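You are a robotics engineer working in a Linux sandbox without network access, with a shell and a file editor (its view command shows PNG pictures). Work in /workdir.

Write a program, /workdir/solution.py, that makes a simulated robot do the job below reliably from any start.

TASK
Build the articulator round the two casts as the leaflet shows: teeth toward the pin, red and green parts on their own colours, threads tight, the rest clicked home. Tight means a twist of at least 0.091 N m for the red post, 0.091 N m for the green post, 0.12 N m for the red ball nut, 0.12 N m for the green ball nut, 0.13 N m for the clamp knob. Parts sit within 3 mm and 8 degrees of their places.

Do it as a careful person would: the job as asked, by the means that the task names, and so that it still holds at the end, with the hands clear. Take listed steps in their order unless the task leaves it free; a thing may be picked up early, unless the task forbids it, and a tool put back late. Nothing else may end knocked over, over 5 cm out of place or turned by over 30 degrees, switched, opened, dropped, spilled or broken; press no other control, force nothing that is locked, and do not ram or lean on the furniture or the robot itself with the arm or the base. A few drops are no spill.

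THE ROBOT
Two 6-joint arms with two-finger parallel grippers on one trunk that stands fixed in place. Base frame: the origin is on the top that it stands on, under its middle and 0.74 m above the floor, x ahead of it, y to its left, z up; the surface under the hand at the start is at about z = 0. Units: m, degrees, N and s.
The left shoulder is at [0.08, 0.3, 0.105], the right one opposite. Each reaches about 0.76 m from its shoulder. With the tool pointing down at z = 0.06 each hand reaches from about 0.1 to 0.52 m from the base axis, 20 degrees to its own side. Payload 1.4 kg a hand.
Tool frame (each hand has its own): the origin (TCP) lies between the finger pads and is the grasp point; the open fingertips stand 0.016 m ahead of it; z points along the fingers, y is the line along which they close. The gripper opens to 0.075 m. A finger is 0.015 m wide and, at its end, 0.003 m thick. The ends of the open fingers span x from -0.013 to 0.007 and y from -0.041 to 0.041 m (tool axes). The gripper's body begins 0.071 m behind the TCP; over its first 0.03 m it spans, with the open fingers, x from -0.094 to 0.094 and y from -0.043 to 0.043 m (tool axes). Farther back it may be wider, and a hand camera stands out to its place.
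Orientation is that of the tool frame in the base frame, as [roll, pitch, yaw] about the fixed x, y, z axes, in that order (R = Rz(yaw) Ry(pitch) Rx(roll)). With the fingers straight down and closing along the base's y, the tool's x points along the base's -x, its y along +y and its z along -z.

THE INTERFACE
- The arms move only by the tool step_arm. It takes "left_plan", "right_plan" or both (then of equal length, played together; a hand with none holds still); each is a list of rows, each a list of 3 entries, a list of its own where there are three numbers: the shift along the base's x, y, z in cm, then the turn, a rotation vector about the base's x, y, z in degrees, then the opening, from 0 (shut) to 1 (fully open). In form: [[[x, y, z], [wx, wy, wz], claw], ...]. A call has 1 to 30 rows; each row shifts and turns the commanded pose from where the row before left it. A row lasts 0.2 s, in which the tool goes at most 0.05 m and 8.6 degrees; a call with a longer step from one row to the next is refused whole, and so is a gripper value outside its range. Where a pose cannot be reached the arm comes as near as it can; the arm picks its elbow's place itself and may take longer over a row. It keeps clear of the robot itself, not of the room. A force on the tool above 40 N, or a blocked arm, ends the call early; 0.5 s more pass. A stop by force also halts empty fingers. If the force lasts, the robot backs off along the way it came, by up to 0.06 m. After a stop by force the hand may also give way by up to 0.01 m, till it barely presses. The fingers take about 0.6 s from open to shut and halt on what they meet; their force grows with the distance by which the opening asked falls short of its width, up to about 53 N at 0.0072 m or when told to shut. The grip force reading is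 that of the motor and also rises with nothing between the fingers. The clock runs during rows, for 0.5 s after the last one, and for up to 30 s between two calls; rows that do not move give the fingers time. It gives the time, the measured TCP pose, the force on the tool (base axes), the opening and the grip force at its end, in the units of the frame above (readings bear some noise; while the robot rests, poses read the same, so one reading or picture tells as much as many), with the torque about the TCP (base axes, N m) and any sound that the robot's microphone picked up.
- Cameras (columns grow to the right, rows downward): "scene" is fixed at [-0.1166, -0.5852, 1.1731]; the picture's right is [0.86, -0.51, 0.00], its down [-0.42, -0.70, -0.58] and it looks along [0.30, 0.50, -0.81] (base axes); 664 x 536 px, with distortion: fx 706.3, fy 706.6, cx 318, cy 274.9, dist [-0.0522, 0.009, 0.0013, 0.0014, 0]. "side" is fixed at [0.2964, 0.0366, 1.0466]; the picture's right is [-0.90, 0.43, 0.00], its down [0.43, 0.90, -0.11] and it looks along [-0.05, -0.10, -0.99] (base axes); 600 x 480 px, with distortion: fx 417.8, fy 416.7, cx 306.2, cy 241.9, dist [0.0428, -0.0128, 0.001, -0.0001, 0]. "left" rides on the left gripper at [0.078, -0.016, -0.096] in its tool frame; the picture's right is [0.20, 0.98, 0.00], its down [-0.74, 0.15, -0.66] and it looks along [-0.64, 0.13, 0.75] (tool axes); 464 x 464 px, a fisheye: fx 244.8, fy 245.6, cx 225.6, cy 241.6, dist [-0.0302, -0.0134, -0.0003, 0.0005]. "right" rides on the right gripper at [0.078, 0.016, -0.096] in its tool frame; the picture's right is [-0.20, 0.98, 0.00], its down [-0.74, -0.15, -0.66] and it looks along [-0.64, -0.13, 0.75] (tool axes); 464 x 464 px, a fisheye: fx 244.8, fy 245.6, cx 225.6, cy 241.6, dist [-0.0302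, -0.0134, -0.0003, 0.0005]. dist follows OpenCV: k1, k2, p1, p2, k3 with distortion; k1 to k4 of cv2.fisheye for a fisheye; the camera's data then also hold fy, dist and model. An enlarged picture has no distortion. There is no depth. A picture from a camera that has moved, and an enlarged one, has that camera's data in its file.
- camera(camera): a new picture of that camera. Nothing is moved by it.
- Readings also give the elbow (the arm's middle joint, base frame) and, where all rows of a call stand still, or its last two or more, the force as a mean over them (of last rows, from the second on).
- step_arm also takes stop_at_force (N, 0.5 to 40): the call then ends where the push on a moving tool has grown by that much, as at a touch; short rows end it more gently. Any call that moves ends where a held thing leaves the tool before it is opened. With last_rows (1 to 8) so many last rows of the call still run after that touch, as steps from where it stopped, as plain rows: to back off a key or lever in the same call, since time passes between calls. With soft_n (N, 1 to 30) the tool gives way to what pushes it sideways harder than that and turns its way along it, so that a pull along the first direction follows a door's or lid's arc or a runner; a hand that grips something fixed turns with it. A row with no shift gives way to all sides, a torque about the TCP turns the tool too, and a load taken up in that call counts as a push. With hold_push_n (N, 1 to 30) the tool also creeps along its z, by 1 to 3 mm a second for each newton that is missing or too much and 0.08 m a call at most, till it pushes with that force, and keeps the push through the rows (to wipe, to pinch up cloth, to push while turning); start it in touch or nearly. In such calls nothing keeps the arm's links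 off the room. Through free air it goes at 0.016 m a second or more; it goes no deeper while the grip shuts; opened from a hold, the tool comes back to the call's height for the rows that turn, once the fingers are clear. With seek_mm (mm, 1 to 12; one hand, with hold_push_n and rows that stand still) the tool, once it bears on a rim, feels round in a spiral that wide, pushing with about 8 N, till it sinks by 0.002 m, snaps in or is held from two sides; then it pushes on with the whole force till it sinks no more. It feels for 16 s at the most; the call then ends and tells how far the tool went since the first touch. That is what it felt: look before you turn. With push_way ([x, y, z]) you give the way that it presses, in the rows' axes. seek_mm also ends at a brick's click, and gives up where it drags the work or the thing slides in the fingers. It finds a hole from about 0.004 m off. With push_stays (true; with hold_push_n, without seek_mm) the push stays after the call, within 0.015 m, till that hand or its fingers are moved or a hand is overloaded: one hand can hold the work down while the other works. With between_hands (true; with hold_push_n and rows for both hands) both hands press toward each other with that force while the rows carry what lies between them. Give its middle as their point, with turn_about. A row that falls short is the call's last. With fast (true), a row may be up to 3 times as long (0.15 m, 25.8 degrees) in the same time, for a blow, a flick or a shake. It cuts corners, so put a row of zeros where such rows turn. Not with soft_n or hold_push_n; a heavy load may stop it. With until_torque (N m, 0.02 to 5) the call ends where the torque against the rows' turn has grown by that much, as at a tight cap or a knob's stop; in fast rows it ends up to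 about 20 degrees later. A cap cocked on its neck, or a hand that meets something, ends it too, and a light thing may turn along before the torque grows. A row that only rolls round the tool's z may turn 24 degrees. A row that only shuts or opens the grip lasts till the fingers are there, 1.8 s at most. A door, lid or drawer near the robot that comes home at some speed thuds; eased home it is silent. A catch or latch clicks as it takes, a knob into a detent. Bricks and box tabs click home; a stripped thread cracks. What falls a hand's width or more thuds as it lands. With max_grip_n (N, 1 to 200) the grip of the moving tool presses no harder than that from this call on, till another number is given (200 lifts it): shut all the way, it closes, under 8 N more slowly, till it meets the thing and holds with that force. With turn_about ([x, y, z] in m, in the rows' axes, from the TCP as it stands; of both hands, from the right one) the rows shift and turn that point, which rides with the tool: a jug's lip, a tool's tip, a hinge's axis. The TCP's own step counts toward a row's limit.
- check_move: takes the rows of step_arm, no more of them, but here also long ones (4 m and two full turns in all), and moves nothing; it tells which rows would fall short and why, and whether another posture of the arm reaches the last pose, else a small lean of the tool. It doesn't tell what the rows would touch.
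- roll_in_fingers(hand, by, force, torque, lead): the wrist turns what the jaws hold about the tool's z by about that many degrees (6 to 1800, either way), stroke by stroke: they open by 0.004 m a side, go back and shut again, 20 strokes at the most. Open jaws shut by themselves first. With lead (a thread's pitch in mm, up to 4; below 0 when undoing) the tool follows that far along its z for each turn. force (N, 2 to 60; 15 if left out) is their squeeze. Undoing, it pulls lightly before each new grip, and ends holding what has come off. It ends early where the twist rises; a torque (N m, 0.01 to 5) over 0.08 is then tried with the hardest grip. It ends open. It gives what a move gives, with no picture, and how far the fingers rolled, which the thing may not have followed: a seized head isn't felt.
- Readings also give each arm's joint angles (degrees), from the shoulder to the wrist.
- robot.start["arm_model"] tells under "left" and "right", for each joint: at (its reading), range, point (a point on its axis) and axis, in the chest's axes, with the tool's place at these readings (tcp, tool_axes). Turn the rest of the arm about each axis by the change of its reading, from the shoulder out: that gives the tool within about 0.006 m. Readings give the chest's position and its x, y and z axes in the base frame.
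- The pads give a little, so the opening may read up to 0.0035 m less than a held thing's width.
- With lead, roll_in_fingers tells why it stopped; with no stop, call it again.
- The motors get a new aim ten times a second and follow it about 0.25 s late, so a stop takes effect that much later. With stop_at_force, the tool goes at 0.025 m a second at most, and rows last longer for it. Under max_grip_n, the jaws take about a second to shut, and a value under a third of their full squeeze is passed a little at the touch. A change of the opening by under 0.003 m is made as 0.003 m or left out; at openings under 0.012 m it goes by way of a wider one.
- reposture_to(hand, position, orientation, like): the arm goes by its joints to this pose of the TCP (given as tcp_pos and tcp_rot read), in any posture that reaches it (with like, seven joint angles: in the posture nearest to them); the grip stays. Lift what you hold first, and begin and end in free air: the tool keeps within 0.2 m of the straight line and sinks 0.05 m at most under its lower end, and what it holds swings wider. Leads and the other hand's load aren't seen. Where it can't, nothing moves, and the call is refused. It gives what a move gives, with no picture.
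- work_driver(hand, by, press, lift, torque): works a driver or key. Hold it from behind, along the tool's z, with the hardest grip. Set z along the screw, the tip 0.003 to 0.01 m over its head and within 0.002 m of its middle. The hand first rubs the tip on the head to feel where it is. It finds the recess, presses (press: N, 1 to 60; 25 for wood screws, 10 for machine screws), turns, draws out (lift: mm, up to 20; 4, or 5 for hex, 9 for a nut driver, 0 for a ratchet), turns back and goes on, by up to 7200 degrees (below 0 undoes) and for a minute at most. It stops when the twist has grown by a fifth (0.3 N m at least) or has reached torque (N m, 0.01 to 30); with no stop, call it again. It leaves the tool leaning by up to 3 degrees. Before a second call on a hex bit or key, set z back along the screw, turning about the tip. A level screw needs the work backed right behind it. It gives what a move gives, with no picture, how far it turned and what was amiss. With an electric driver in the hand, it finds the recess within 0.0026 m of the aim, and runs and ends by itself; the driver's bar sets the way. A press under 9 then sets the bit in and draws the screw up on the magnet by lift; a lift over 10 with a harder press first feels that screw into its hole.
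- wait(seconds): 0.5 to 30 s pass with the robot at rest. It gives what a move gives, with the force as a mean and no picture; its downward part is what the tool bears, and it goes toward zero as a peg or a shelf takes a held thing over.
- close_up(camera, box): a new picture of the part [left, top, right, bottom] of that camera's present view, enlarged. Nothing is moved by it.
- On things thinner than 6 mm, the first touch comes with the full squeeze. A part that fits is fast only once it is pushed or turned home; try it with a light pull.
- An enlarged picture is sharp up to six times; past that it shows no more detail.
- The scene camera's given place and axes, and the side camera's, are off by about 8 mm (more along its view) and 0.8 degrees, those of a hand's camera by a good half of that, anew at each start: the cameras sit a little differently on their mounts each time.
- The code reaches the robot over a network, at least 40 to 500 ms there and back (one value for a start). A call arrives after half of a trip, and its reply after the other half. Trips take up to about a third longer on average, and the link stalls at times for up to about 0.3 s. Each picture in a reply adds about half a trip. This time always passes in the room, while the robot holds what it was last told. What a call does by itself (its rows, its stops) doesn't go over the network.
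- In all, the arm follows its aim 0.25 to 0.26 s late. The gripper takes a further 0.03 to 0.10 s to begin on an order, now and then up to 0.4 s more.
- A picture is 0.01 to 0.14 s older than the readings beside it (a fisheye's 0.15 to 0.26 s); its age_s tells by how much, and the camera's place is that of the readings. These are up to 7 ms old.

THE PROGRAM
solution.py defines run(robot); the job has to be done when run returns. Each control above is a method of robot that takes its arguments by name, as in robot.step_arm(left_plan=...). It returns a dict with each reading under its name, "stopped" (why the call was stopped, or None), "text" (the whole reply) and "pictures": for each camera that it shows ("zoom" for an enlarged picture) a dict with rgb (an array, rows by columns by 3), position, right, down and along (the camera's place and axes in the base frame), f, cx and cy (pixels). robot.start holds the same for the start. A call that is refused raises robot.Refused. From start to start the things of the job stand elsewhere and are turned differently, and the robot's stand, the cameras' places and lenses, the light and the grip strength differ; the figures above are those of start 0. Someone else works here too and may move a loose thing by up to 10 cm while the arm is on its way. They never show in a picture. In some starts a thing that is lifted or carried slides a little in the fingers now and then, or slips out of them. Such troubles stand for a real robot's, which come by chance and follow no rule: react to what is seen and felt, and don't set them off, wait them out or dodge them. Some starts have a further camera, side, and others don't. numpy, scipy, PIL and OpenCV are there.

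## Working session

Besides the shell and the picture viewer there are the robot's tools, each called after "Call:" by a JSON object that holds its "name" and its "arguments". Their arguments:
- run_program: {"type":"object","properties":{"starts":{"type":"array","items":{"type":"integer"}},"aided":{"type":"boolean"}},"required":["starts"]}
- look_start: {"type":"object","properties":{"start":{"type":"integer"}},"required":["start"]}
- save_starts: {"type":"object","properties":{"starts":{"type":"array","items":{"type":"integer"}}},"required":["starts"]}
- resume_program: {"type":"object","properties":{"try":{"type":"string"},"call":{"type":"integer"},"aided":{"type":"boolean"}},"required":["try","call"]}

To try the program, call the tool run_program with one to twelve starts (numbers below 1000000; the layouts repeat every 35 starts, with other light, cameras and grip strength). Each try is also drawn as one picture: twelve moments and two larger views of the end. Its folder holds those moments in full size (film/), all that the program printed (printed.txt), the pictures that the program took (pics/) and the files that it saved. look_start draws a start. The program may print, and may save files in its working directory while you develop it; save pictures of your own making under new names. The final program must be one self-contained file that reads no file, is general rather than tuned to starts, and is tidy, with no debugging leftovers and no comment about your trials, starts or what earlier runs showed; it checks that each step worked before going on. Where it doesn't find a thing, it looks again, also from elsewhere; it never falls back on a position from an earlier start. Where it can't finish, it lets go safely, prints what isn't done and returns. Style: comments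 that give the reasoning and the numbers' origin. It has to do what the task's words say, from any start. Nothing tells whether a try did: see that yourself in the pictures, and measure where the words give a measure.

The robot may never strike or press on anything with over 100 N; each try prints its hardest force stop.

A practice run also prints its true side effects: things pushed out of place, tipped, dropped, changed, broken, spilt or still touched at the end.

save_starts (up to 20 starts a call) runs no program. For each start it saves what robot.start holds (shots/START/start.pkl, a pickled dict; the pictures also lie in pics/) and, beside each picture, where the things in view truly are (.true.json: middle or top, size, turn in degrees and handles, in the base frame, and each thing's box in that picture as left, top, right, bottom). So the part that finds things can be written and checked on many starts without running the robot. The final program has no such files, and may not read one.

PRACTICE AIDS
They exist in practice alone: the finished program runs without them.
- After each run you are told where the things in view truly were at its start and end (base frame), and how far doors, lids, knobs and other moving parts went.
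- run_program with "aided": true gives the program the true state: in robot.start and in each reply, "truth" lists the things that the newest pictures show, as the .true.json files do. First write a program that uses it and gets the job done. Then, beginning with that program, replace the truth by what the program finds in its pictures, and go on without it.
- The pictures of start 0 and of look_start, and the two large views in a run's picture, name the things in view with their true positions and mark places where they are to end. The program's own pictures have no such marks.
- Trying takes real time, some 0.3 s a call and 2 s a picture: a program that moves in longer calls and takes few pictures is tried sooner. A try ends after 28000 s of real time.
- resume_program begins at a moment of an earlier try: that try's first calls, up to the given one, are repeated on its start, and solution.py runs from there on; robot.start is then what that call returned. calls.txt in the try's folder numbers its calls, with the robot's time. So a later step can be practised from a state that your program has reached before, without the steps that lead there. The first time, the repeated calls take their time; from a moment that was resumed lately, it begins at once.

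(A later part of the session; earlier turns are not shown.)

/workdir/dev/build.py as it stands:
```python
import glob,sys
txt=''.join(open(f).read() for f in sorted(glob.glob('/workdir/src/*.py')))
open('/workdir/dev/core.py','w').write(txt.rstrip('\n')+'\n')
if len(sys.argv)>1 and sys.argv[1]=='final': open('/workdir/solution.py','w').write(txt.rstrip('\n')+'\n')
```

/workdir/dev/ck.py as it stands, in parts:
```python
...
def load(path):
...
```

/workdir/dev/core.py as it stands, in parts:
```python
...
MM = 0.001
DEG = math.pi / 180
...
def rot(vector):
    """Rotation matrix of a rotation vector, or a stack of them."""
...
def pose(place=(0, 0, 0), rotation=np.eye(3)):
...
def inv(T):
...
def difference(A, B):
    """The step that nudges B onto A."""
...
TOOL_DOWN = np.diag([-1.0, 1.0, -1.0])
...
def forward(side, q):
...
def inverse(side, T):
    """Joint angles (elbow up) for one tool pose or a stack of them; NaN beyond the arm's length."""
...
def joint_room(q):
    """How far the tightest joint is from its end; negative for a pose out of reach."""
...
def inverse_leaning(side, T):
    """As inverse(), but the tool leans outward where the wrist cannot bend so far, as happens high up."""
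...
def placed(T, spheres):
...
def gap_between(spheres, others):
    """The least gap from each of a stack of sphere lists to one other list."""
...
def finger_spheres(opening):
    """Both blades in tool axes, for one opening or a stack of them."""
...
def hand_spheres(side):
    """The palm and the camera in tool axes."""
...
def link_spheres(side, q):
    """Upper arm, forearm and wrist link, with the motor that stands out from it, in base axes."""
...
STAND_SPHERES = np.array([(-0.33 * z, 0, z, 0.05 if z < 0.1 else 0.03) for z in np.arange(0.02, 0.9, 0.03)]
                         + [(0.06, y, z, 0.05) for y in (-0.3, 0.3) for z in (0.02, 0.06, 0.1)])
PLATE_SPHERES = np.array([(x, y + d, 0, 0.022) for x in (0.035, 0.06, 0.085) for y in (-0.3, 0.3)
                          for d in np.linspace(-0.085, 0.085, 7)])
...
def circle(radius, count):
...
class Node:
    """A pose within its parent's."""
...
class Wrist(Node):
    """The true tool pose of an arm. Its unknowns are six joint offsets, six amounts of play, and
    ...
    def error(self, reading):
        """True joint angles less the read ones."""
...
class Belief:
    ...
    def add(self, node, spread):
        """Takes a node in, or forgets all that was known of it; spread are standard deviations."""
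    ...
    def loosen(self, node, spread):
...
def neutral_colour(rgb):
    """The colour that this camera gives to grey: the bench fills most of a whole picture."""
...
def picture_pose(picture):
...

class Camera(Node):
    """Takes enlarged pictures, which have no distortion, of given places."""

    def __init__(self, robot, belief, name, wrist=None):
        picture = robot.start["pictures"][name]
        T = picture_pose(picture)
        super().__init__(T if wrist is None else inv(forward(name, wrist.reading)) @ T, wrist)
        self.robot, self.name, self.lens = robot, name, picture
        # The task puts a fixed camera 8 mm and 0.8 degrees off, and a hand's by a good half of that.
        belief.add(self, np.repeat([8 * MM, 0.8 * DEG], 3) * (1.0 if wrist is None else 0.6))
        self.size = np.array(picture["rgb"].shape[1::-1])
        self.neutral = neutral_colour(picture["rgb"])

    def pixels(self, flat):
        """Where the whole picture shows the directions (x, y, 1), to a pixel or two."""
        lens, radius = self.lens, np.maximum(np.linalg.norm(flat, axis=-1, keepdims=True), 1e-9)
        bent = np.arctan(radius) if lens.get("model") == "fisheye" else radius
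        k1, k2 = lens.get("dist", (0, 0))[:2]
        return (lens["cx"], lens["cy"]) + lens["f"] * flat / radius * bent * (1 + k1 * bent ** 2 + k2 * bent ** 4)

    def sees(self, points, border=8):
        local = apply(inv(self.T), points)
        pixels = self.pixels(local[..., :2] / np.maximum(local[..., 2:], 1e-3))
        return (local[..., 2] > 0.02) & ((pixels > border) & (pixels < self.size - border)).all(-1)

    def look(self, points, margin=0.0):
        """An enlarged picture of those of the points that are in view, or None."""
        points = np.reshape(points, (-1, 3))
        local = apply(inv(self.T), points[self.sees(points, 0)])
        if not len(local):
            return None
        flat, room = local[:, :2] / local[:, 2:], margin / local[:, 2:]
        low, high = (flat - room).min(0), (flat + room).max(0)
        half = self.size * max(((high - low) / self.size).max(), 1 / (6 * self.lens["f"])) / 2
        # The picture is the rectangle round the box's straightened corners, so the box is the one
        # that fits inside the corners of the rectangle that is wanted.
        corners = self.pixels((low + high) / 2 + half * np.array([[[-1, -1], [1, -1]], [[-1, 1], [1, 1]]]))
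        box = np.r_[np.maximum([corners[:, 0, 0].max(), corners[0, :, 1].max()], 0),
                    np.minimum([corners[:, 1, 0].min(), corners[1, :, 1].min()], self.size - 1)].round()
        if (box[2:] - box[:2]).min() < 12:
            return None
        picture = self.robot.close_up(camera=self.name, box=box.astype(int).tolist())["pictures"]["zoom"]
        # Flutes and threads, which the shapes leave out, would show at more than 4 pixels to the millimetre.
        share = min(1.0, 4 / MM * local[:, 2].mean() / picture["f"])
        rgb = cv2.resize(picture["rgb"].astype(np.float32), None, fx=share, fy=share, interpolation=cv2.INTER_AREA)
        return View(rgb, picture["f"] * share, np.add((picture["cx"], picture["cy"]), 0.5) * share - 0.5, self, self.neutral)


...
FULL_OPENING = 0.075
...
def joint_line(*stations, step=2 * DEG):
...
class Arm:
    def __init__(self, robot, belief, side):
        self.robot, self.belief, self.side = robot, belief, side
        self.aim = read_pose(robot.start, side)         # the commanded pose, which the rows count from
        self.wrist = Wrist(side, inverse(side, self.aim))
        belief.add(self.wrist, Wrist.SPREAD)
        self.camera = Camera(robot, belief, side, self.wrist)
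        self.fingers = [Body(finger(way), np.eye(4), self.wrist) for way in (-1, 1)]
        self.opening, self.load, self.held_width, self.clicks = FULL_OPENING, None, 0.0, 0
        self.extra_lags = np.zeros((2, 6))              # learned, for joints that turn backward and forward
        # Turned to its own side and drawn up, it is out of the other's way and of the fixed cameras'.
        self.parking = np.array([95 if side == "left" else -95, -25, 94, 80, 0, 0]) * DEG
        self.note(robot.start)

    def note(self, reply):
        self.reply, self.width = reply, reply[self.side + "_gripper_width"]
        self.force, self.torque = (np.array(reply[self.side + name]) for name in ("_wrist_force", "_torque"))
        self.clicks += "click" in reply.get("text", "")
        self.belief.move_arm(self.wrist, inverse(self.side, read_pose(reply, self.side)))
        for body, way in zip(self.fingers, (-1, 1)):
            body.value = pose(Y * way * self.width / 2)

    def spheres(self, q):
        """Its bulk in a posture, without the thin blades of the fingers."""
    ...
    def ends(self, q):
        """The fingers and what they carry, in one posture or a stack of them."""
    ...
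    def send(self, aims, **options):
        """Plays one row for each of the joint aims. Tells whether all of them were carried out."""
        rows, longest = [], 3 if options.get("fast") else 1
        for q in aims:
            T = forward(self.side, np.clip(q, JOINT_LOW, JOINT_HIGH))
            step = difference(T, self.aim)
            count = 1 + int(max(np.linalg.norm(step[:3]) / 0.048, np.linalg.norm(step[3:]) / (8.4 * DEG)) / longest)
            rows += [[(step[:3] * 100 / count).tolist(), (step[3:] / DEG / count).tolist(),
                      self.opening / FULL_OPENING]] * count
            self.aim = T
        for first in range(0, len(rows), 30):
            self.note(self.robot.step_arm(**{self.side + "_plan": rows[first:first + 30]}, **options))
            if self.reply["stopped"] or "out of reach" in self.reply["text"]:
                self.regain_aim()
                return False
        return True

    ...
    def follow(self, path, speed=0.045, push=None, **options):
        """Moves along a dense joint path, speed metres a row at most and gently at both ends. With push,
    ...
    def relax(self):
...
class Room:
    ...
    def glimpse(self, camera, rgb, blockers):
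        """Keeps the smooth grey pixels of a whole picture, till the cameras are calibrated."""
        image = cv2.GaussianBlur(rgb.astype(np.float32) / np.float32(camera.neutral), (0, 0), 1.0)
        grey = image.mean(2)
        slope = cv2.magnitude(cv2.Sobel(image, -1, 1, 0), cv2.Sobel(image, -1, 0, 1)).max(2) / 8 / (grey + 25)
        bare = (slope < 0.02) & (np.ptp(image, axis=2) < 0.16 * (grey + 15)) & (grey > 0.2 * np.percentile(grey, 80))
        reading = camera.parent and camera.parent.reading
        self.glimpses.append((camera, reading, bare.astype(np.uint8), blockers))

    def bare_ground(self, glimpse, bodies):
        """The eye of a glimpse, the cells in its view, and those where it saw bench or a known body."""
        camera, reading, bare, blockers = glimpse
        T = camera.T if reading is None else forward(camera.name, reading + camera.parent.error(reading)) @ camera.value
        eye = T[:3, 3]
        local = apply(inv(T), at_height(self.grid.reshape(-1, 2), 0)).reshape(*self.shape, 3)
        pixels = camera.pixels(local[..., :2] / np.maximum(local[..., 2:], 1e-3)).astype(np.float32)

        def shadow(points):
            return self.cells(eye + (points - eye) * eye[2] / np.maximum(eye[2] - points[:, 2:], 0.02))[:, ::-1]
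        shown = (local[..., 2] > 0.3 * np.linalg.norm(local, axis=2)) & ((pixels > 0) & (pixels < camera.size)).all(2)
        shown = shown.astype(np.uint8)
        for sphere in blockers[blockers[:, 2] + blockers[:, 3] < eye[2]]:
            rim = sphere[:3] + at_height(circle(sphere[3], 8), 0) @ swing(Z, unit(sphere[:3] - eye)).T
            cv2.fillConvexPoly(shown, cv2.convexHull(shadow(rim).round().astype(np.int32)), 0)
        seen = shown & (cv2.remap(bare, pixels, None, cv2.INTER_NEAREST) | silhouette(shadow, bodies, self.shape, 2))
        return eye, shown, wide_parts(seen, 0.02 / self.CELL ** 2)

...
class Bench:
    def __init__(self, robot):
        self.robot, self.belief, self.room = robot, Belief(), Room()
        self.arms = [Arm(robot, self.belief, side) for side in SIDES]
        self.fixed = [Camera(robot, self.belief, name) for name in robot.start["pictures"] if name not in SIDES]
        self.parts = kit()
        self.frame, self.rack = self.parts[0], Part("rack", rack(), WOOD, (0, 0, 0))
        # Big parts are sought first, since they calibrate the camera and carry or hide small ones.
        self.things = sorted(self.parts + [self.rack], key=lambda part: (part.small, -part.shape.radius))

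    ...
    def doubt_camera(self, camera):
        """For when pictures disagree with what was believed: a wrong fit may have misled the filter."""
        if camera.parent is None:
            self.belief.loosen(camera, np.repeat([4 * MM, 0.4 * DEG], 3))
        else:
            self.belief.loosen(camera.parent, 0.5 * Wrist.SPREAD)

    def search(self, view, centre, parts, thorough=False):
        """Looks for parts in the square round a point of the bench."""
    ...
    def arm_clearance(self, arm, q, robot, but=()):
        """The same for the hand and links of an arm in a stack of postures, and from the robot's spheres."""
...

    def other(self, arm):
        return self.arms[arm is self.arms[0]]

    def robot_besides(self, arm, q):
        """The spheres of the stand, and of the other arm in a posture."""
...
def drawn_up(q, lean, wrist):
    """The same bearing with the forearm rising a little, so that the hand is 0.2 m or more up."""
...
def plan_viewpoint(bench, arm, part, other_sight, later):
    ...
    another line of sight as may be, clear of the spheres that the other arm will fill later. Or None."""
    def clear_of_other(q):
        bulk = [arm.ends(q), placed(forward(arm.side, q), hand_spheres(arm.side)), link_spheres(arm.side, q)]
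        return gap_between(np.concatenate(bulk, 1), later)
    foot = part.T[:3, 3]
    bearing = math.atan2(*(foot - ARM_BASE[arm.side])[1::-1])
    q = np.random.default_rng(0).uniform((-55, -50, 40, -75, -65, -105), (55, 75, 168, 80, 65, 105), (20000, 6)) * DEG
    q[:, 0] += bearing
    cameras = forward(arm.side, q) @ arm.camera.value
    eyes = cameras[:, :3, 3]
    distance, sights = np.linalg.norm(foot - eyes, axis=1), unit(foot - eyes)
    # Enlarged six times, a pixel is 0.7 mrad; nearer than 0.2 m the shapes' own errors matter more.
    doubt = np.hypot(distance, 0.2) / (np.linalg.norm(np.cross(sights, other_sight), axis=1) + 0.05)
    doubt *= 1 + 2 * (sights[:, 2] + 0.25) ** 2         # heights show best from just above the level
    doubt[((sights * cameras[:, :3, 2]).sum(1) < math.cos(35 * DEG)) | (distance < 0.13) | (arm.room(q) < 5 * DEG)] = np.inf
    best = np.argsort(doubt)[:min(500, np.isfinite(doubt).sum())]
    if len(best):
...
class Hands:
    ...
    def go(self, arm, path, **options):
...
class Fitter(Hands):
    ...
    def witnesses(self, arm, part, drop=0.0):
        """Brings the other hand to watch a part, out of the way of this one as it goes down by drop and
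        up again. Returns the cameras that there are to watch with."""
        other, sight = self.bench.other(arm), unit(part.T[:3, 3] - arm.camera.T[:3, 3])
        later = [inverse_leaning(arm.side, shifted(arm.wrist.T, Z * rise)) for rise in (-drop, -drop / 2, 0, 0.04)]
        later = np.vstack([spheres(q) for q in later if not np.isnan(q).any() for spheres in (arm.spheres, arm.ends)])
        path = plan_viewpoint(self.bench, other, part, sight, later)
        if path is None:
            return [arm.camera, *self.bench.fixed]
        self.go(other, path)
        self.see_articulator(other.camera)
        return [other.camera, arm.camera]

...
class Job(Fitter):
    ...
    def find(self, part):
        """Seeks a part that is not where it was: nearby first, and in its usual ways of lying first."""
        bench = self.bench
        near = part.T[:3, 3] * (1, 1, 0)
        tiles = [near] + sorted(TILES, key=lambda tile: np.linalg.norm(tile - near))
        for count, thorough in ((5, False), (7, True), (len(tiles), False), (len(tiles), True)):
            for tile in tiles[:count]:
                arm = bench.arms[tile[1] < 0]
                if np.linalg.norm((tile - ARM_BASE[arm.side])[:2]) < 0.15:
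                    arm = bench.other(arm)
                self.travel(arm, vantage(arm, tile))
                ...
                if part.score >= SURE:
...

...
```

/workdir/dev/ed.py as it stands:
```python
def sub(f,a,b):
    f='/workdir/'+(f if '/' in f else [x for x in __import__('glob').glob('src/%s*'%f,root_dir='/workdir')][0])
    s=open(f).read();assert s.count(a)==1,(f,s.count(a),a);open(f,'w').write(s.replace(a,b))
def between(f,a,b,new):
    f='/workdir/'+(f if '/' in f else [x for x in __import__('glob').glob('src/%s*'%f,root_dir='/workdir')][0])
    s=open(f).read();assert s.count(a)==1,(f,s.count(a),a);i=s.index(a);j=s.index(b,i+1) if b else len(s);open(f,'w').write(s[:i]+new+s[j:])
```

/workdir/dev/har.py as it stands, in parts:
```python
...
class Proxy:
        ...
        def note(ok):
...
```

```bash
cd /workdir; cat > /tmp/e3.py <<'E'
import sys;sys.path.insert(0,'/workdir/dev')
from ed import *
sub('50','''        self.opening, self.load, self.held_width, self.clicks = FULL_OPENING, None, 0.0, 0
''','''        self.opening, self.load, self.held_width, self.clicks = FULL_OPENING, None, 0.0, 0
        self.partner = None
''')
sub('50','''        self.clicks += "click" in reply.get("text", "")
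''','''        self.clicks += any(sound in reply.get("text", "") for sound in ("snap", "click"))
''')
sub('50','''**options))
            if self.reply["stopped"]''','''**options))
            self.partner.note(self.reply)               # an arm at rest creeps, by some millimetres a minute
            if self.reply["stopped"]''')
sub('64','''        self.fixed = [''','''        self.arms[0].partner, self.arms[1].partner = self.arms[::-1]
        self.fixed = [''')
sub('64','''    def other(self, arm):
        return self.arms[arm is self.arms[0]]

''','')
import re,glob
for f in glob.glob('/workdir/src/*.py')+['/workdir/dev/har.py']:
    s=open(f).read();t=re.sub(r'(?:self\.bench|s\.bench|bench|self)\.other\((\w+)\)',r'\1.partner',s)
    if t!=s: open(f,'w').write(t)
sub('80','bench.arms[tile[1] < 0]','bench.arms[int(tile[1] < 0)]')
# every picture has an error of its own
between('44','class Camera(Node):','    def pixels(self','''class Camera(Node):
    """Takes enlarged pictures, which have no distortion, of given places. Its own pose is what a single
    picture is off by from the mount: the readings' noise, and the arm's creep since they were taken."""

    JITTER = np.repeat([0.5 * MM, 0.1 * DEG], 3)

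    def __init__(self, robot, belief, name, wrist=None):
        picture = robot.start["pictures"][name]
        T = picture_pose(picture)
        self.mount = Node(T if wrist is None else inv(forward(name, wrist.reading)) @ T, wrist)
        super().__init__(np.eye(4), self.mount)
        self.robot, self.belief, self.name, self.wrist, self.lens = robot, belief, name, wrist, picture
        # The task puts a fixed camera 8 mm and 0.8 degrees off, and a hand's by a good half of that.
        belief.add(self.mount, np.repeat([8 * MM, 0.8 * DEG], 3) * (1.0 if wrist is None else 0.6))
        self.size = np.array(picture["rgb"].shape[1::-1])
        self.neutral = neutral_colour(picture["rgb"])

''')
sub('44','''        points = np.reshape(points, (-1, 3))
''','''        self.value = np.eye(4)
        self.belief.add(self, self.JITTER)
        points = np.reshape(points, (-1, 3))
''')
sub('62','reading = camera.parent and camera.parent.reading','reading = camera.wrist and camera.wrist.reading')
sub('62','''        T = camera.T if reading is None else forward(camera.name, reading + camera.parent.error(reading)) @ camera.value
''','''        T = camera.mount.value
        if reading is not None:
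            T = forward(camera.name, reading + camera.wrist.error(reading)) @ T
''')
sub('64','''        if camera.parent is None:
            self.belief.loosen(camera, np.repeat([4 * MM, 0.4 * DEG], 3))
        else:
            self.belief.loosen(camera.parent, 0.5 * Wrist.SPREAD)''','''        if camera.wrist is None:
            self.belief.loosen(camera.mount, np.repeat([4 * MM, 0.4 * DEG], 3))
        else:
            self.belief.loosen(camera.wrist, 0.5 * Wrist.SPREAD)''')
sub('66','arm.camera.value','arm.camera.mount.value')
sub('74','''        self.go(other, path)
''','''        self.go(other, path)
        other.relax()
''')
E
python3 /tmp/e3.py; python3 dev/build.py; grep -n "camera.parent\|camera.value\|\.other(" src/*.py dev/har.py
cat > solution.py <<'E'
import sys; sys.path.insert(0,'/workdir/dev')
from har import *
def run(robot):
    st=int(os.getcwd().split('start')[-1]);B=Bench(robot);rng=np.random.default_rng(st);out=[]
    arm=B.arms[st%2];oth=arm.partner;sg=1 if arm.side=='left' else -1
    for a in B.arms: a.follow(joint_line(a.wrist.q,drawn_up(a.wrist.q,15,83),a.parking))
    def rows(path):
        T0=arm.aim;o=[]
        for q in path:
            T=forward(arm.side,q);s=difference(T,T0);o.append([(s[:3]*100).tolist(),(s[3:]/DEG).tolist(),0.6]);T0=T
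        return o
    def probe(q,tag):
        up=drawn_up(q,-10,70);path=np.vstack([np.linspace(arm.wrist.reading,up,9)[1:],np.linspace(up,q,23)[1:]])
        try: r=robot.check_move(**{arm.side+'_plan':rows(path)})['text']
        except robot.Refused as e: r='REFUSED '+str(e)
        out.append((tag,arm.side,path,oth.wrist.reading,r))
    n=0
    while n<(300 if st<2 else 0):
        p=np.array([rng.uniform(-.08,.25),sg*rng.uniform(-.1,.55),rng.uniform(0.01,.1)])
        R=rot(Z*rng.uniform(-3.14,3.14))@rot(np.r_[rng.normal(0,.45,2),0])@TOOL_DOWN
        q=inverse(arm.side,pose(p,R))
        if joint_room(q)<4*DEG: continue
        g=B.arm_clearance(arm,q[None],np.vstack([STAND_SPHERES,PLATE_SPHERES]))
        sp=arm.spheres(q);hand=sp[:-17]
        g2=min(gap_between(np.vstack([hand,sp[-13:]])[None],STAND_SPHERES)[0],gap_between(hand[None],sp[-15:-7])[0])
        if not -0.01<g2<0.05: continue
        probe(q,'body');n+=1
    for k in range(0 if st<2 else 4):
        T=pose([0.24+0.03*k,-sg*0.03*k,0.13],rot(Z*(sg*40+rng.uniform(-70,70))*DEG)@TOOL_DOWN);q=inverse_leaning(oth.side,T)
        if joint_room(q)<0: continue
        oth.follow(joint_line(oth.wrist.q,drawn_up(q,-10,80),q));osp=oth.spheres(oth.wrist.q);n=0
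        while n<70:
            q=rng.uniform((-110,-50,40,-75,-65,-105),(110,75,168,80,65,105))*DEG
            if forward(arm.side,q)[2,3]<0.03: continue
            sp=np.vstack([arm.spheres(q),arm.ends(q)])
            if gap_between(sp[None,:-90],STAND_SPHERES)[0]<0.05 or not -0.005<gap_between(sp[None],osp)[0]<0.03: continue
            probe(q,'other');n+=1
    pickle.dump(out,open('probe.pkl','wb'))
E
```

```text
(no output)
```

Call:
{"name": "run_program", "arguments": {"starts": [0,1,2,3]}}

```text
start 0: the program ran to its end; ended at 108 s after 302 calls; force stops 0; side effects: none; picture: runs/029_start0/film.png
truly, at the start (base frame, m): lower articulator frame middle [0.3, 0.13, 0.014], turned -90.0 degrees; black mounting plate middle [0.155, 0.236, 0.007], turned 43.0 degrees; yellow lower cast middle [0.26, 0.365, 0.017], turned 82.0 degrees; blue upper cast middle [0.12, -0.125, 0.021], turned -12.0 degrees; orange mounting plate middle [0.259, -0.059, 0.015], turned 162.0 degrees; cross bar middle [0.45, 0.133, 0.004], turned -153.0 degrees; upper articulator frame middle [0.392, 0.321, 0.01], turned -89.0 degrees; guide pin middle [0.387, -0.166, 0.061], turned -88.0 degrees; pin table middle [0.461, 0.216, 0.005], turned 112.0 degrees; red post middle [0.381, 0.002, 0.05], turned -88.0 degrees; green post middle [0.382, -0.04, 0.05], turned -88.0 degrees; red ball nut middle [0.416, 0.155, 0.009], turned -72.0 degrees; green ball nut middle [0.452, -0.232, 0.009], turned -77.0 degrees; clamp knob middle [0.266, 0.02, 0.007], turned 85.0 degrees; joint cap middle [0.311, -0.153, 0.011], turned -154.0 degrees; joint cap middle [0.155, 0.01, 0.006], turned 154.0 degrees
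truly, at the end (base frame, m): lower articulator frame middle [0.3, 0.13, 0.014], turned -90.0 degrees; black mounting plate middle [0.155, 0.236, 0.007], turned 43.0 degrees; yellow lower cast middle [0.26, 0.365, 0.017], turned 82.0 degrees; blue upper cast middle [0.12, -0.125, 0.021], turned -12.0 degrees; orange mounting plate middle [0.259, -0.059, 0.015], turned 162.0 degrees; cross bar middle [0.45, 0.133, 0.004], turned -153.0 degrees; upper articulator frame middle [0.392, 0.321, 0.01], turned -89.0 degrees; guide pin middle [0.387, -0.166, 0.061], turned -88.0 degrees; pin table middle [0.461, 0.216, 0.005], turned 112.0 degrees; red post middle [0.381, 0.002, 0.05], turned -88.0 degrees; green post middle [0.382, -0.04, 0.05], turned -88.0 degrees; red ball nut middle [0.416, 0.155, 0.009], turned -72.0 degrees; green ball nut middle [0.452, -0.232, 0.009], turned -77.0 degrees; clamp knob middle [0.266, 0.02, 0.007], turned 85.0 degrees; joint cap middle [0.311, -0.153, 0.011], turned -154.0 degrees; joint cap middle [0.155, 0.01, 0.006], turned 154.0 degrees

start 1: the program ran to its end; ended at 34 s after 302 calls; force stops 0; side effects: none; picture: runs/029_start1/film.png
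truly, at the start (base frame, m): lower articulator frame middle [0.182, 0.037, 0.014], turned -154.0 degrees; black mounting plate middle [0.165, 0.193, 0.007], turned -86.0 degrees; yellow lower cast middle [0.341, 0.373, 0.017], turned -164.0 degrees; blue upper cast middle [0.215, -0.142, 0.021], turned -105.0 degrees; orange mounting plate middle [0.033, -0.125, 0.015], turned -180.0 degrees; cross bar middle [0.437, 0.007, 0.004], turned -90.0 degrees; upper articulator frame middle [0.346, 0.246, 0.01], turned -92.0 degrees; guide pin middle [0.365, -0.22, 0.061], turned -92.0 degrees; pin table middle [0.308, 0.046, 0.005], turned -176.0 degrees; red post middle [0.372, -0.052, 0.05], turned -92.0 degrees; green post middle [0.37, -0.094, 0.05], turned -92.0 degrees; red ball nut middle [0.298, 0.148, 0.009], turned -89.0 degrees; green ball nut middle [0.311, 0.096, 0.009], turned 97.0 degrees; clamp knob middle [0.174, 0.175, 0.016], turned -76.0 degrees; joint cap middle [0.251, -0.221, 0.006], turned 105.0 degrees; joint cap middle [0.134, -0.172, 0.006], turned 62.0 degrees
truly, at the end (base frame, m): lower articulator frame middle [0.182, 0.037, 0.014], turned -154.0 degrees; black mounting plate middle [0.165, 0.193, 0.007], turned -86.0 degrees; yellow lower cast middle [0.341, 0.373, 0.017], turned -164.0 degrees; blue upper cast middle [0.215, -0.142, 0.021], turned -105.0 degrees; orange mounting plate middle [0.033, -0.125, 0.015], turned -180.0 degrees; cross bar middle [0.437, 0.007, 0.004], turned -90.0 degrees; upper articulator frame middle [0.346, 0.246, 0.01], turned -92.0 degrees; guide pin middle [0.365, -0.22, 0.061], turned -92.0 degrees; pin table middle [0.308, 0.046, 0.005], turned -176.0 degrees; red post middle [0.372, -0.052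, 0.05], turned -92.0 degrees; green post middle [0.37, -0.094, 0.05], turned -92.0 degrees; red ball nut middle [0.298, 0.148, 0.009], turned -89.0 degrees; green ball nut middle [0.311, 0.096, 0.009], turned 97.0 degrees; clamp knob middle [0.174, 0.175, 0.016], turned -76.0 degrees; joint cap middle [0.251, -0.221, 0.006], turned 105.0 degrees; joint cap middle [0.134, -0.172, 0.006], turned 62.0 degrees

start 2: the simulator could not run this start; take another

start 3: the simulator could not run this start; take another
```

```bash
cd /workdir/runs; ls 029_start2 029_start3; cat 029_start2/printed.txt | tail -5; python3 - <<'E'
import pickle,collections,re
for s in(0,1):
    o=pickle.load(open(f'029_start{s}/probe.pkl','rb'))
    c=collections.Counter(re.sub(r'[-\d.]+','N',x[4])[:260] for x in o)
    for k,v in c.most_common(6): print(v,repr(k))
print([x[4] for x in o if 'body' in x[4]][:2])
E
```

```text
029_start2:
pics
printed.txt
solution.py

029_start3:
pics
printed.txt
solution.py
143 'every row is in reach'
23 "left hand would fall short: row N (row N: the arm would meet the robot's body; short by N m and N degrees; no clear posture reaches the last pose from here; it does with the tool turned by [N, N, N] degrees about the base axes)"
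19 "left hand would fall short: row N, N, N, N, N, N, N, N, N, N, N, N, N, N, N, N, N, N, N, N, N, N, N (row N: the arm would meet the robot's body; short by N m and N degrees; another posture of the arm reaches the last pose)"
19 "left hand would fall short: row N, N (row N: the arm would meet the robot's body; short by N m and N degrees; no clear posture reaches the last pose from here; it does with the tool turned by [N, N, N] degrees about the base axes)"
15 "left hand would fall short: row N, N (row N: the arm would meet the robot's body; short by N m and N degrees; no clear posture reaches the last pose from here)"
14 "left hand would fall short: row N, N, N (row N: the arm would meet the robot's body; short by N m and N degrees; no clear posture reaches the last pose from here; it does with the tool turned by [N, N, N] degrees about the base axes)"
160 'every row is in reach'
31 "right hand would fall short: row N (row N: the arm would meet the robot's body; short by N m and N degrees; no clear posture reaches the last pose from here; it does with the tool turned by [N, N, N] degrees about the base axes)"
13 "right hand would fall short: row N, N (row N: the arm would meet the robot's body; short by N m and N degrees; no clear posture reaches the last pose from here; it does with the tool turned by [N, N, N] degrees about the base axes)"
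13 "right hand would fall short: row N, N, N, N, N, N, N, N, N, N, N, N, N, N, N, N, N, N, N, N, N, N, N (row N: the arm would meet the robot's body; short by N m and N degrees; another posture of the arm reaches the last pose)"
11 "right hand would fall short: row N, N, N, N, N, N, N, N, N, N, N, N, N, N, N, N, N, N, N, N, N, N, N (row N: the arm would meet the robot's body; short by N m and N degrees; no clear posture reaches the last pose from here; it does with the tool turned by [N, "
9 "right hand would fall short: row N, N (row N: the arm would meet the robot's body; short by N m and N degrees; no clear posture reaches the last pose from here)"
["right hand would fall short: row 28, 29, 30 (row 28: the arm would meet the robot's body; short by 0.009 m and 1.0 degrees; no clear posture reaches the last pose from here)", "right hand would fall short: row 8, 9, 10, 11, 12, 13, 14, 15, 16, 17, 18, 19, 20, 21, 22, 23, 24, 25, 26, 27, 28, 29, 30 (row 8: the arm would meet the robot's body; short by 0.017 m and 2.0 degrees; no clear posture reaches the last pose from here; it does with the tool turned by [-1.0, 15.0, -2.0] degrees about the base axes)"]
```

```bash
cd /workdir/dev; cat > pb.py <<'E'
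from dbg import *
import re
D=[]
for s in(0,1):
    for tag,side,path,oq,txt in pickle.load(open(f'../runs/029_start{s}/probe.pkl','rb')):
        m=re.search(r'\(row (\d+): ([^;]*); short by ([\d.]+) m and ([\d.]+)',txt)
        if m:
            k=int(m[1])-1
            if 'body' in m[2]: D.append((side,path[k],1,float(m[3]),path[k-1]))
            D+=[(side,q,0,0,None) for q in path[max(0,k-3):k]]
        else: D+=[(side,q,0,0,None) for q in path[[7,-4,-2,-1]]]
def groups(side,q):
    T=forward(side,q);L=link_spheres(side,q);H=placed(T,hand_spheres(side));F=placed(T,finger_spheres(0.045))
    return dict(finger=F,palm=H[:20],motor=H[20:23],cam=H[23:],upper=L[3:7],fore=L[7:14],wrist=L[14:])
if __name__=='__main__':
    mast=STAND_SPHERES[:-6];feet=STAND_SPHERES[-6:]
    rows=[]
    for side,q,b,sh,prev in D:
        g=groups(side,q);best=[]
        for n,sp in g.items():
            for on,o in(('mast',mast),('foot',feet)):
                if n=='upper' and on=='foot': continue
                G=cdist(sp[:,:3],o[:,:3])-sp[:,3:]-o[:,3];i,j=np.unravel_index(G.argmin(),G.shape);best.append((G.min(),n,on,sp[i]*(1,1 if side=='left' else -1,1,1)))
        best.sort(key=lambda x:x[0]);rows.append((b,sh,)+best[0])
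    import collections
    for key in sorted({(r[3],r[4]) for r in rows}):
        for b in(0,1):
            v=np.array([r[2] for r in rows if (r[3],r[4])==key and r[0]==b])/MM
            if len(v): print(key,'blocked' if b else 'free   ',len(v),np.percentile(v,[0,5,25,50,75,95,100]).round())
    import cv2
    im=np.full((700,1400,3),255,np.uint8)
    for r in rows:
        if r[2]>0.09: continue
        x,y,z,rad=r[5];c=(0,0,255) if r[0] else (0,160,0)
        cv2.circle(im,(int(200+y*1000),int(400-x*1000)),2,c,-1);cv2.circle(im,(int(1050+x*1000),int(650-z*1000)),2,c,-1) if r[4]=='mast' else None
    for x,y,z,r in STAND_SPHERES:
        if z<.45: cv2.circle(im,(int(200+y*1000),int(400-x*1000)),int(r*1000),(0,0,0),1);cv2.circle(im,(int(1050+x*1000),int(650-z*1000)),int(r*1000),(0,0,0),1) if y==0 else None
    cv2.imwrite('../tmp/m.png',im)
E
python3 pb.py
```

```text
('cam', 'foot') free    612 [ -8.  14.  35.  56. 132. 217. 229.]
('cam', 'foot') blocked 35 [-7. -6.  1.  7. 22. 40. 54.]
('cam', 'mast') free    246 [-28.   2.  18.  45. 109. 195. 226.]
('cam', 'mast') blocked 20 [-31. -19. -13.   3.   6.   9.  11.]
('finger', 'foot') free    412 [  3.  26.  44.  58.  71.  91. 117.]
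('finger', 'foot') blocked 67 [-13.   4.  21.  29.  48.  64.  72.]
('finger', 'mast') free    469 [ -9.  11.  26.  38.  74. 164. 222.]
('finger', 'mast') blocked 130 [-30. -27. -16.   4.  15.  28.  57.]
('fore', 'foot') free    129 [ 35. 228. 229. 229. 229. 229. 229.]
('motor', 'foot') free    4 [22. 22. 22. 27. 33. 36. 36.]
('motor', 'foot') blocked 2 [ 6.  6.  9. 12. 15. 17. 18.]
('motor', 'mast') free    1 [32. 32. 32. 32. 32. 32. 32.]
('palm', 'foot') free    144 [12. 23. 37. 49. 59. 77. 96.]
('palm', 'foot') blocked 31 [12. 15. 21. 26. 40. 51. 54.]
('palm', 'mast') free    48 [  4.   6.  16.  30.  48. 178. 218.]
('palm', 'mast') blocked 7 [ 3.  3.  5. 11. 13. 27. 32.]
('upper', 'mast') free    3 [42. 43. 47. 52. 57. 60. 61.]
('wrist', 'foot') free    17 [27. 29. 44. 53. 65. 94. 95.]
('wrist', 'mast') free    18 [13. 18. 30. 35. 43. 49. 50.]
('wrist', 'mast') blocked 1 [36. 36. 36. 36. 36. 36. 36.]
```

View /workdir/tmp/m.png

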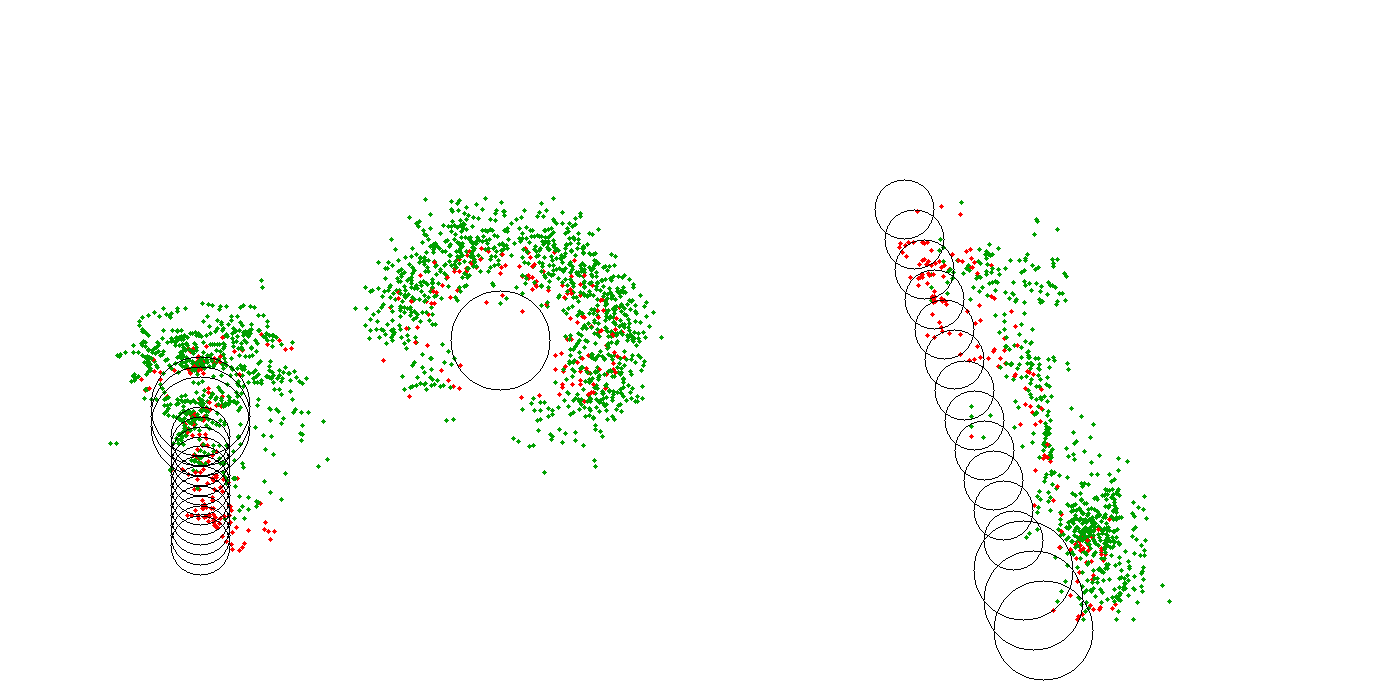

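```bash
cd /workdir/dev; cat > pb2.py <<'E'
from pb import *
F=[];Y_=np.array([d[2] for d in D])
for side,q,b,sh,prev in D:
    g=groups(side,q);L=link_spheres(side,q);T=forward(side,q)
    g['rail']=placed(T,np.array([(-44,y,-85,10) for y in(-45,-20,0,20,45)])*MM);g['wide']=placed(T,np.array([(x,0,-85,10) for x in(-94,-50,0,50,94)])*MM)
    g['tip']=placed(T,np.array([(0,0,10,0)])*MM);g['axis']=placed(T,np.array([(-44,0,z,0) for z in(-100,-70,-40,-10)])*MM)
    ob=dict(mastlow=STAND_SPHERES[:3],mast=STAND_SPHERES[3:-6],foot=STAND_SPHERES[-6:],plate=PLATE_SPHERES,up0=L[:2],up1=L[2:5],up2=L[5:7],fore=L[7:11])
    F.append({(n,on):gap_between(sp[None],o)[0] for n,sp in g.items() for on,o in ob.items() if not(n in('upper','fore') and on[:2] in('up','fo')) and not(n=='wrist' and on=='fore')})
keys=list(F[0]);M=np.array([[f[k] for k in keys] for f in F]);left=Y_==1
for it in range(9):
    best=None
    for j,k in enumerate(keys):
        fr=np.sort(M[Y_==0,j]);t=fr[4];n=(M[left,j]<t).sum()
        if best is None or n>best[0]: best=n,k,t,j,fr[:12]
    print(best[0],best[1],round(best[2]/MM),(best[4]/MM).round());left&=~(M[:,best[3]]<best[2])
print(left.sum(),'of',Y_.sum())
for i in np.flatnonzero(left)[:25]:
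    side,q=D[i][:2];T=forward(side,q);o=np.argsort(M[i])[:2];print(side,(q/DEG).round().astype(int),(T[:3,3]/MM).round().astype(int),D[i][3],[(keys[j],round(M[i,j]/MM)) for j in o])
E
python3 pb2.py
```

```text
69 ('finger', 'mast') 9 [ 1.  4.  5.  6.  9.  9.  9.  9.  9. 11. 11. 12.]
24 ('finger', 'up0') 14 [ 4. 12. 12. 13. 14. 14. 14. 15. 15. 16. 16. 18.]
15 ('rail', 'up0') 20 [16. 17. 18. 20. 20. 22. 22. 23. 24. 24. 25. 25.]
10 ('cam', 'up0') -4 [-11.  -7.  -6.  -5.  -4.  -4.  -3.  -3.  -3.  -2.  -1.  -0.]
9 ('finger', 'mastlow') 5 [-9. -4. -0.  3.  5.  6.  6.  7.  7.  7.  7.  8.]
7 ('rail', 'mast') 38 [28. 30. 30. 34. 38. 38. 39. 39. 40. 40. 40. 40.]
7 ('axis', 'plate') 39 [18. 28. 33. 37. 39. 42. 46. 46. 46. 47. 47. 48.]
6 ('wide', 'mast') -3 [-8. -7. -4. -4. -3. -1. -1.  1.  1.  2.  2.  3.]
5 ('wide', 'plate') 28 [12. 22. 24. 25. 28. 29. 37. 38. 38. 38. 38. 39.]
141 of 293
left [-104  -10   79   70    0   -8] [-19   4 299] 0.016 [(('finger', 'mast'), 17), (('palm', 'mast'), 39)]
left [-76  28 117  82   3  23] [ 99 175  36] 0.006 [(('finger', 'plate'), 23), (('tip', 'plate'), 23)]
left [ -52  -22  150   45   31 -107] [77 80 51] 0.003 [(('finger', 'plate'), 38), (('palm', 'plate'), 50)]
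left [-79  14 111  73  13   0] [62 90 59] 0.004 [(('finger', 'mastlow'), 21), (('palm', 'mastlow'), 31)]
left [-96  -2  90  67  -6 -14] [ 30 -15 204] 0.005 [(('finger', 'mast'), 30), (('palm', 'mast'), 35)]
left [ 100  -37  145   67  -12 -110] [ 41 447  55] 0.012 [(('finger', 'up0'), 19), (('rail', 'up0'), 21)]
left [-89  22  97  68 -15 -15] [100   8  54] 0.013 [(('finger', 'mastlow'), 17), (('palm', 'mastlow'), 20)]
left [138 -18 141  66   5 -68] [  4 423  43] 0.011 [(('finger', 'plate'), 16), (('finger', 'up0'), 33)]
left [ 81   9 136  60 -44   0] [-34 444  43] 0.007 [(('cam', 'up0'), -3), (('cam', 'up1'), 12)]
left [-86   4  81  69   5 -59] [ 31 -63 224] 0.007 [(('cam', 'mast'), 2), (('wide', 'mast'), 9)]
left [-90  -4 119  74  27  55] [ 17 110  87] 0.019 [(('finger', 'mast'), 12), (('finger', 'mastlow'), 13)]
left [ 94   7 134  65  20 -33] [131 426  29] 0.007 [(('finger', 'plate'), 17), (('tip', 'plate'), 43)]
left [-77  23 104  71  19  35] [85 54 29] 0.01 [(('finger', 'mastlow'), 13), (('palm', 'mastlow'), 26)]
left [-80   0 108  76 -14 -94] [100  43 107] 0.017 [(('cam', 'mast'), 6), (('wide', 'mast'), 10)]
left [119 -18 137  77 -18 -80] [  1 386  56] 0.009 [(('finger', 'up0'), 15), (('finger', 'foot'), 26)]
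left [-86 -12 135  65   2 -24] [ 48 165  48] 0.004 [(('wide', 'up0'), 24), (('finger', 'plate'), 25)]
left [-93 -15 107  61  13  13] [ 21  33 181] 0.012 [(('finger', 'mast'), 24), (('palm', 'mast'), 34)]
left [-101  -17   96   61    7  102] [ 18 -34 286] 0.004 [(('finger', 'mast'), 16), (('palm', 'mast'), 25)]
left [-88  30  90  81  -8   0] [95 36 57] 0.008 [(('finger', 'mastlow'), 16), (('palm', 'mastlow'), 21)]
left [-74  -8 116  54  30 -25] [ 37  22 135] 0.007 [(('finger', 'mastlow'), 17), (('finger', 'mast'), 24)]
left [-106  -12   81   71    0   -7] [-25  19 294] 0.019 [(('finger', 'mast'), 13), (('palm', 'mast'), 33)]
left [-104  -11   81   70    0    9] [ -6   5 289] 0.01 [(('finger', 'mast'), 22), (('palm', 'mast'), 28)]
left [ 91   0 136  70 -17  42] [-20 404  46] 0.013 [(('finger', 'plate'), 25), (('finger', 'up0'), 39)]
left [-94 -10 101  62   8  15] [ 29  13 187] 0.011 [(('finger', 'mast'), 24), (('palm', 'mast'), 31)]
left [-71  11 124  75  12 -38] [ 48 146  51] 0.005 [(('finger', 'plate'), 37), (('tip', 'plate'), 56)]
```

```bash
cd /workdir; ls; wc -l src/* dev/*.py; ls runs | tail -20
```

```text
dev
pics
runs
shots
solution.py
src
start0
tmp
    21 src/00_head.py
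    71 src/10_geom.py
    85 src/20_kin.py
    66 src/22_hand.py
   165 src/30_shape.py
   156 src/32_parts.py
   172 src/36_belief.py
    99 src/38_kit.py
   313 src/40_view.py
    59 src/44_camera.py
   205 src/50_arm.py
   119 src/60_find.py
   107 src/62_room.py
   199 src/64_bench.py
   264 src/66_plan.py
   160 src/70_hands.py
   207 src/74_fit.py
   179 src/80_job.py
     4 dev/build.py
    23 dev/cal1.py
    29 dev/cal3.py
    24 dev/cam.py
     4 dev/ck.py
    21 dev/conv.py
  2647 dev/core.py
    24 dev/d1.py
    45 dev/d2.py
    53 dev/d3.py
    28 dev/dbg.py
    34 dev/ds.py
     6 dev/ed.py
    55 dev/exp.py
    20 dev/fg1.py
    18 dev/fr1.py
    16 dev/gv.py
   145 dev/har.py
    18 dev/kinfit.py
    26 dev/lagfit.py
    11 dev/lay.py
     6 dev/lay1.py
    21 dev/leaf.py
    11 dev/mont.py
    10 dev/ob.py
    16 dev/odd.py
    21 dev/orth.py
     4 dev/ov.py
    36 dev/p1.py
    38 dev/pb.py
    18 dev/pb2.py
    14 dev/rm1.py
     7 dev/sf1.py
    20 dev/sf2.py
    39 dev/sf3.py
    17 dev/sf4.py
    12 dev/sf5.py
    16 dev/sf6.py
    56 dev/shapefit.py
    83 dev/simple.py
    11 dev/snd.py
    12 dev/sv.py
    13 dev/t1.py
    16 dev/tru.py
    14 dev/v1.py
  6409 total
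022_start0
022_start13
022_start20
023_start13
023_start20
023_start3
024_start20
025_start20
026_start20
027_start20
028_start0
028_start11
028_start20
028_start22
028_start3
028_start8
029_start0
029_start1
029_start2
029_start3
```

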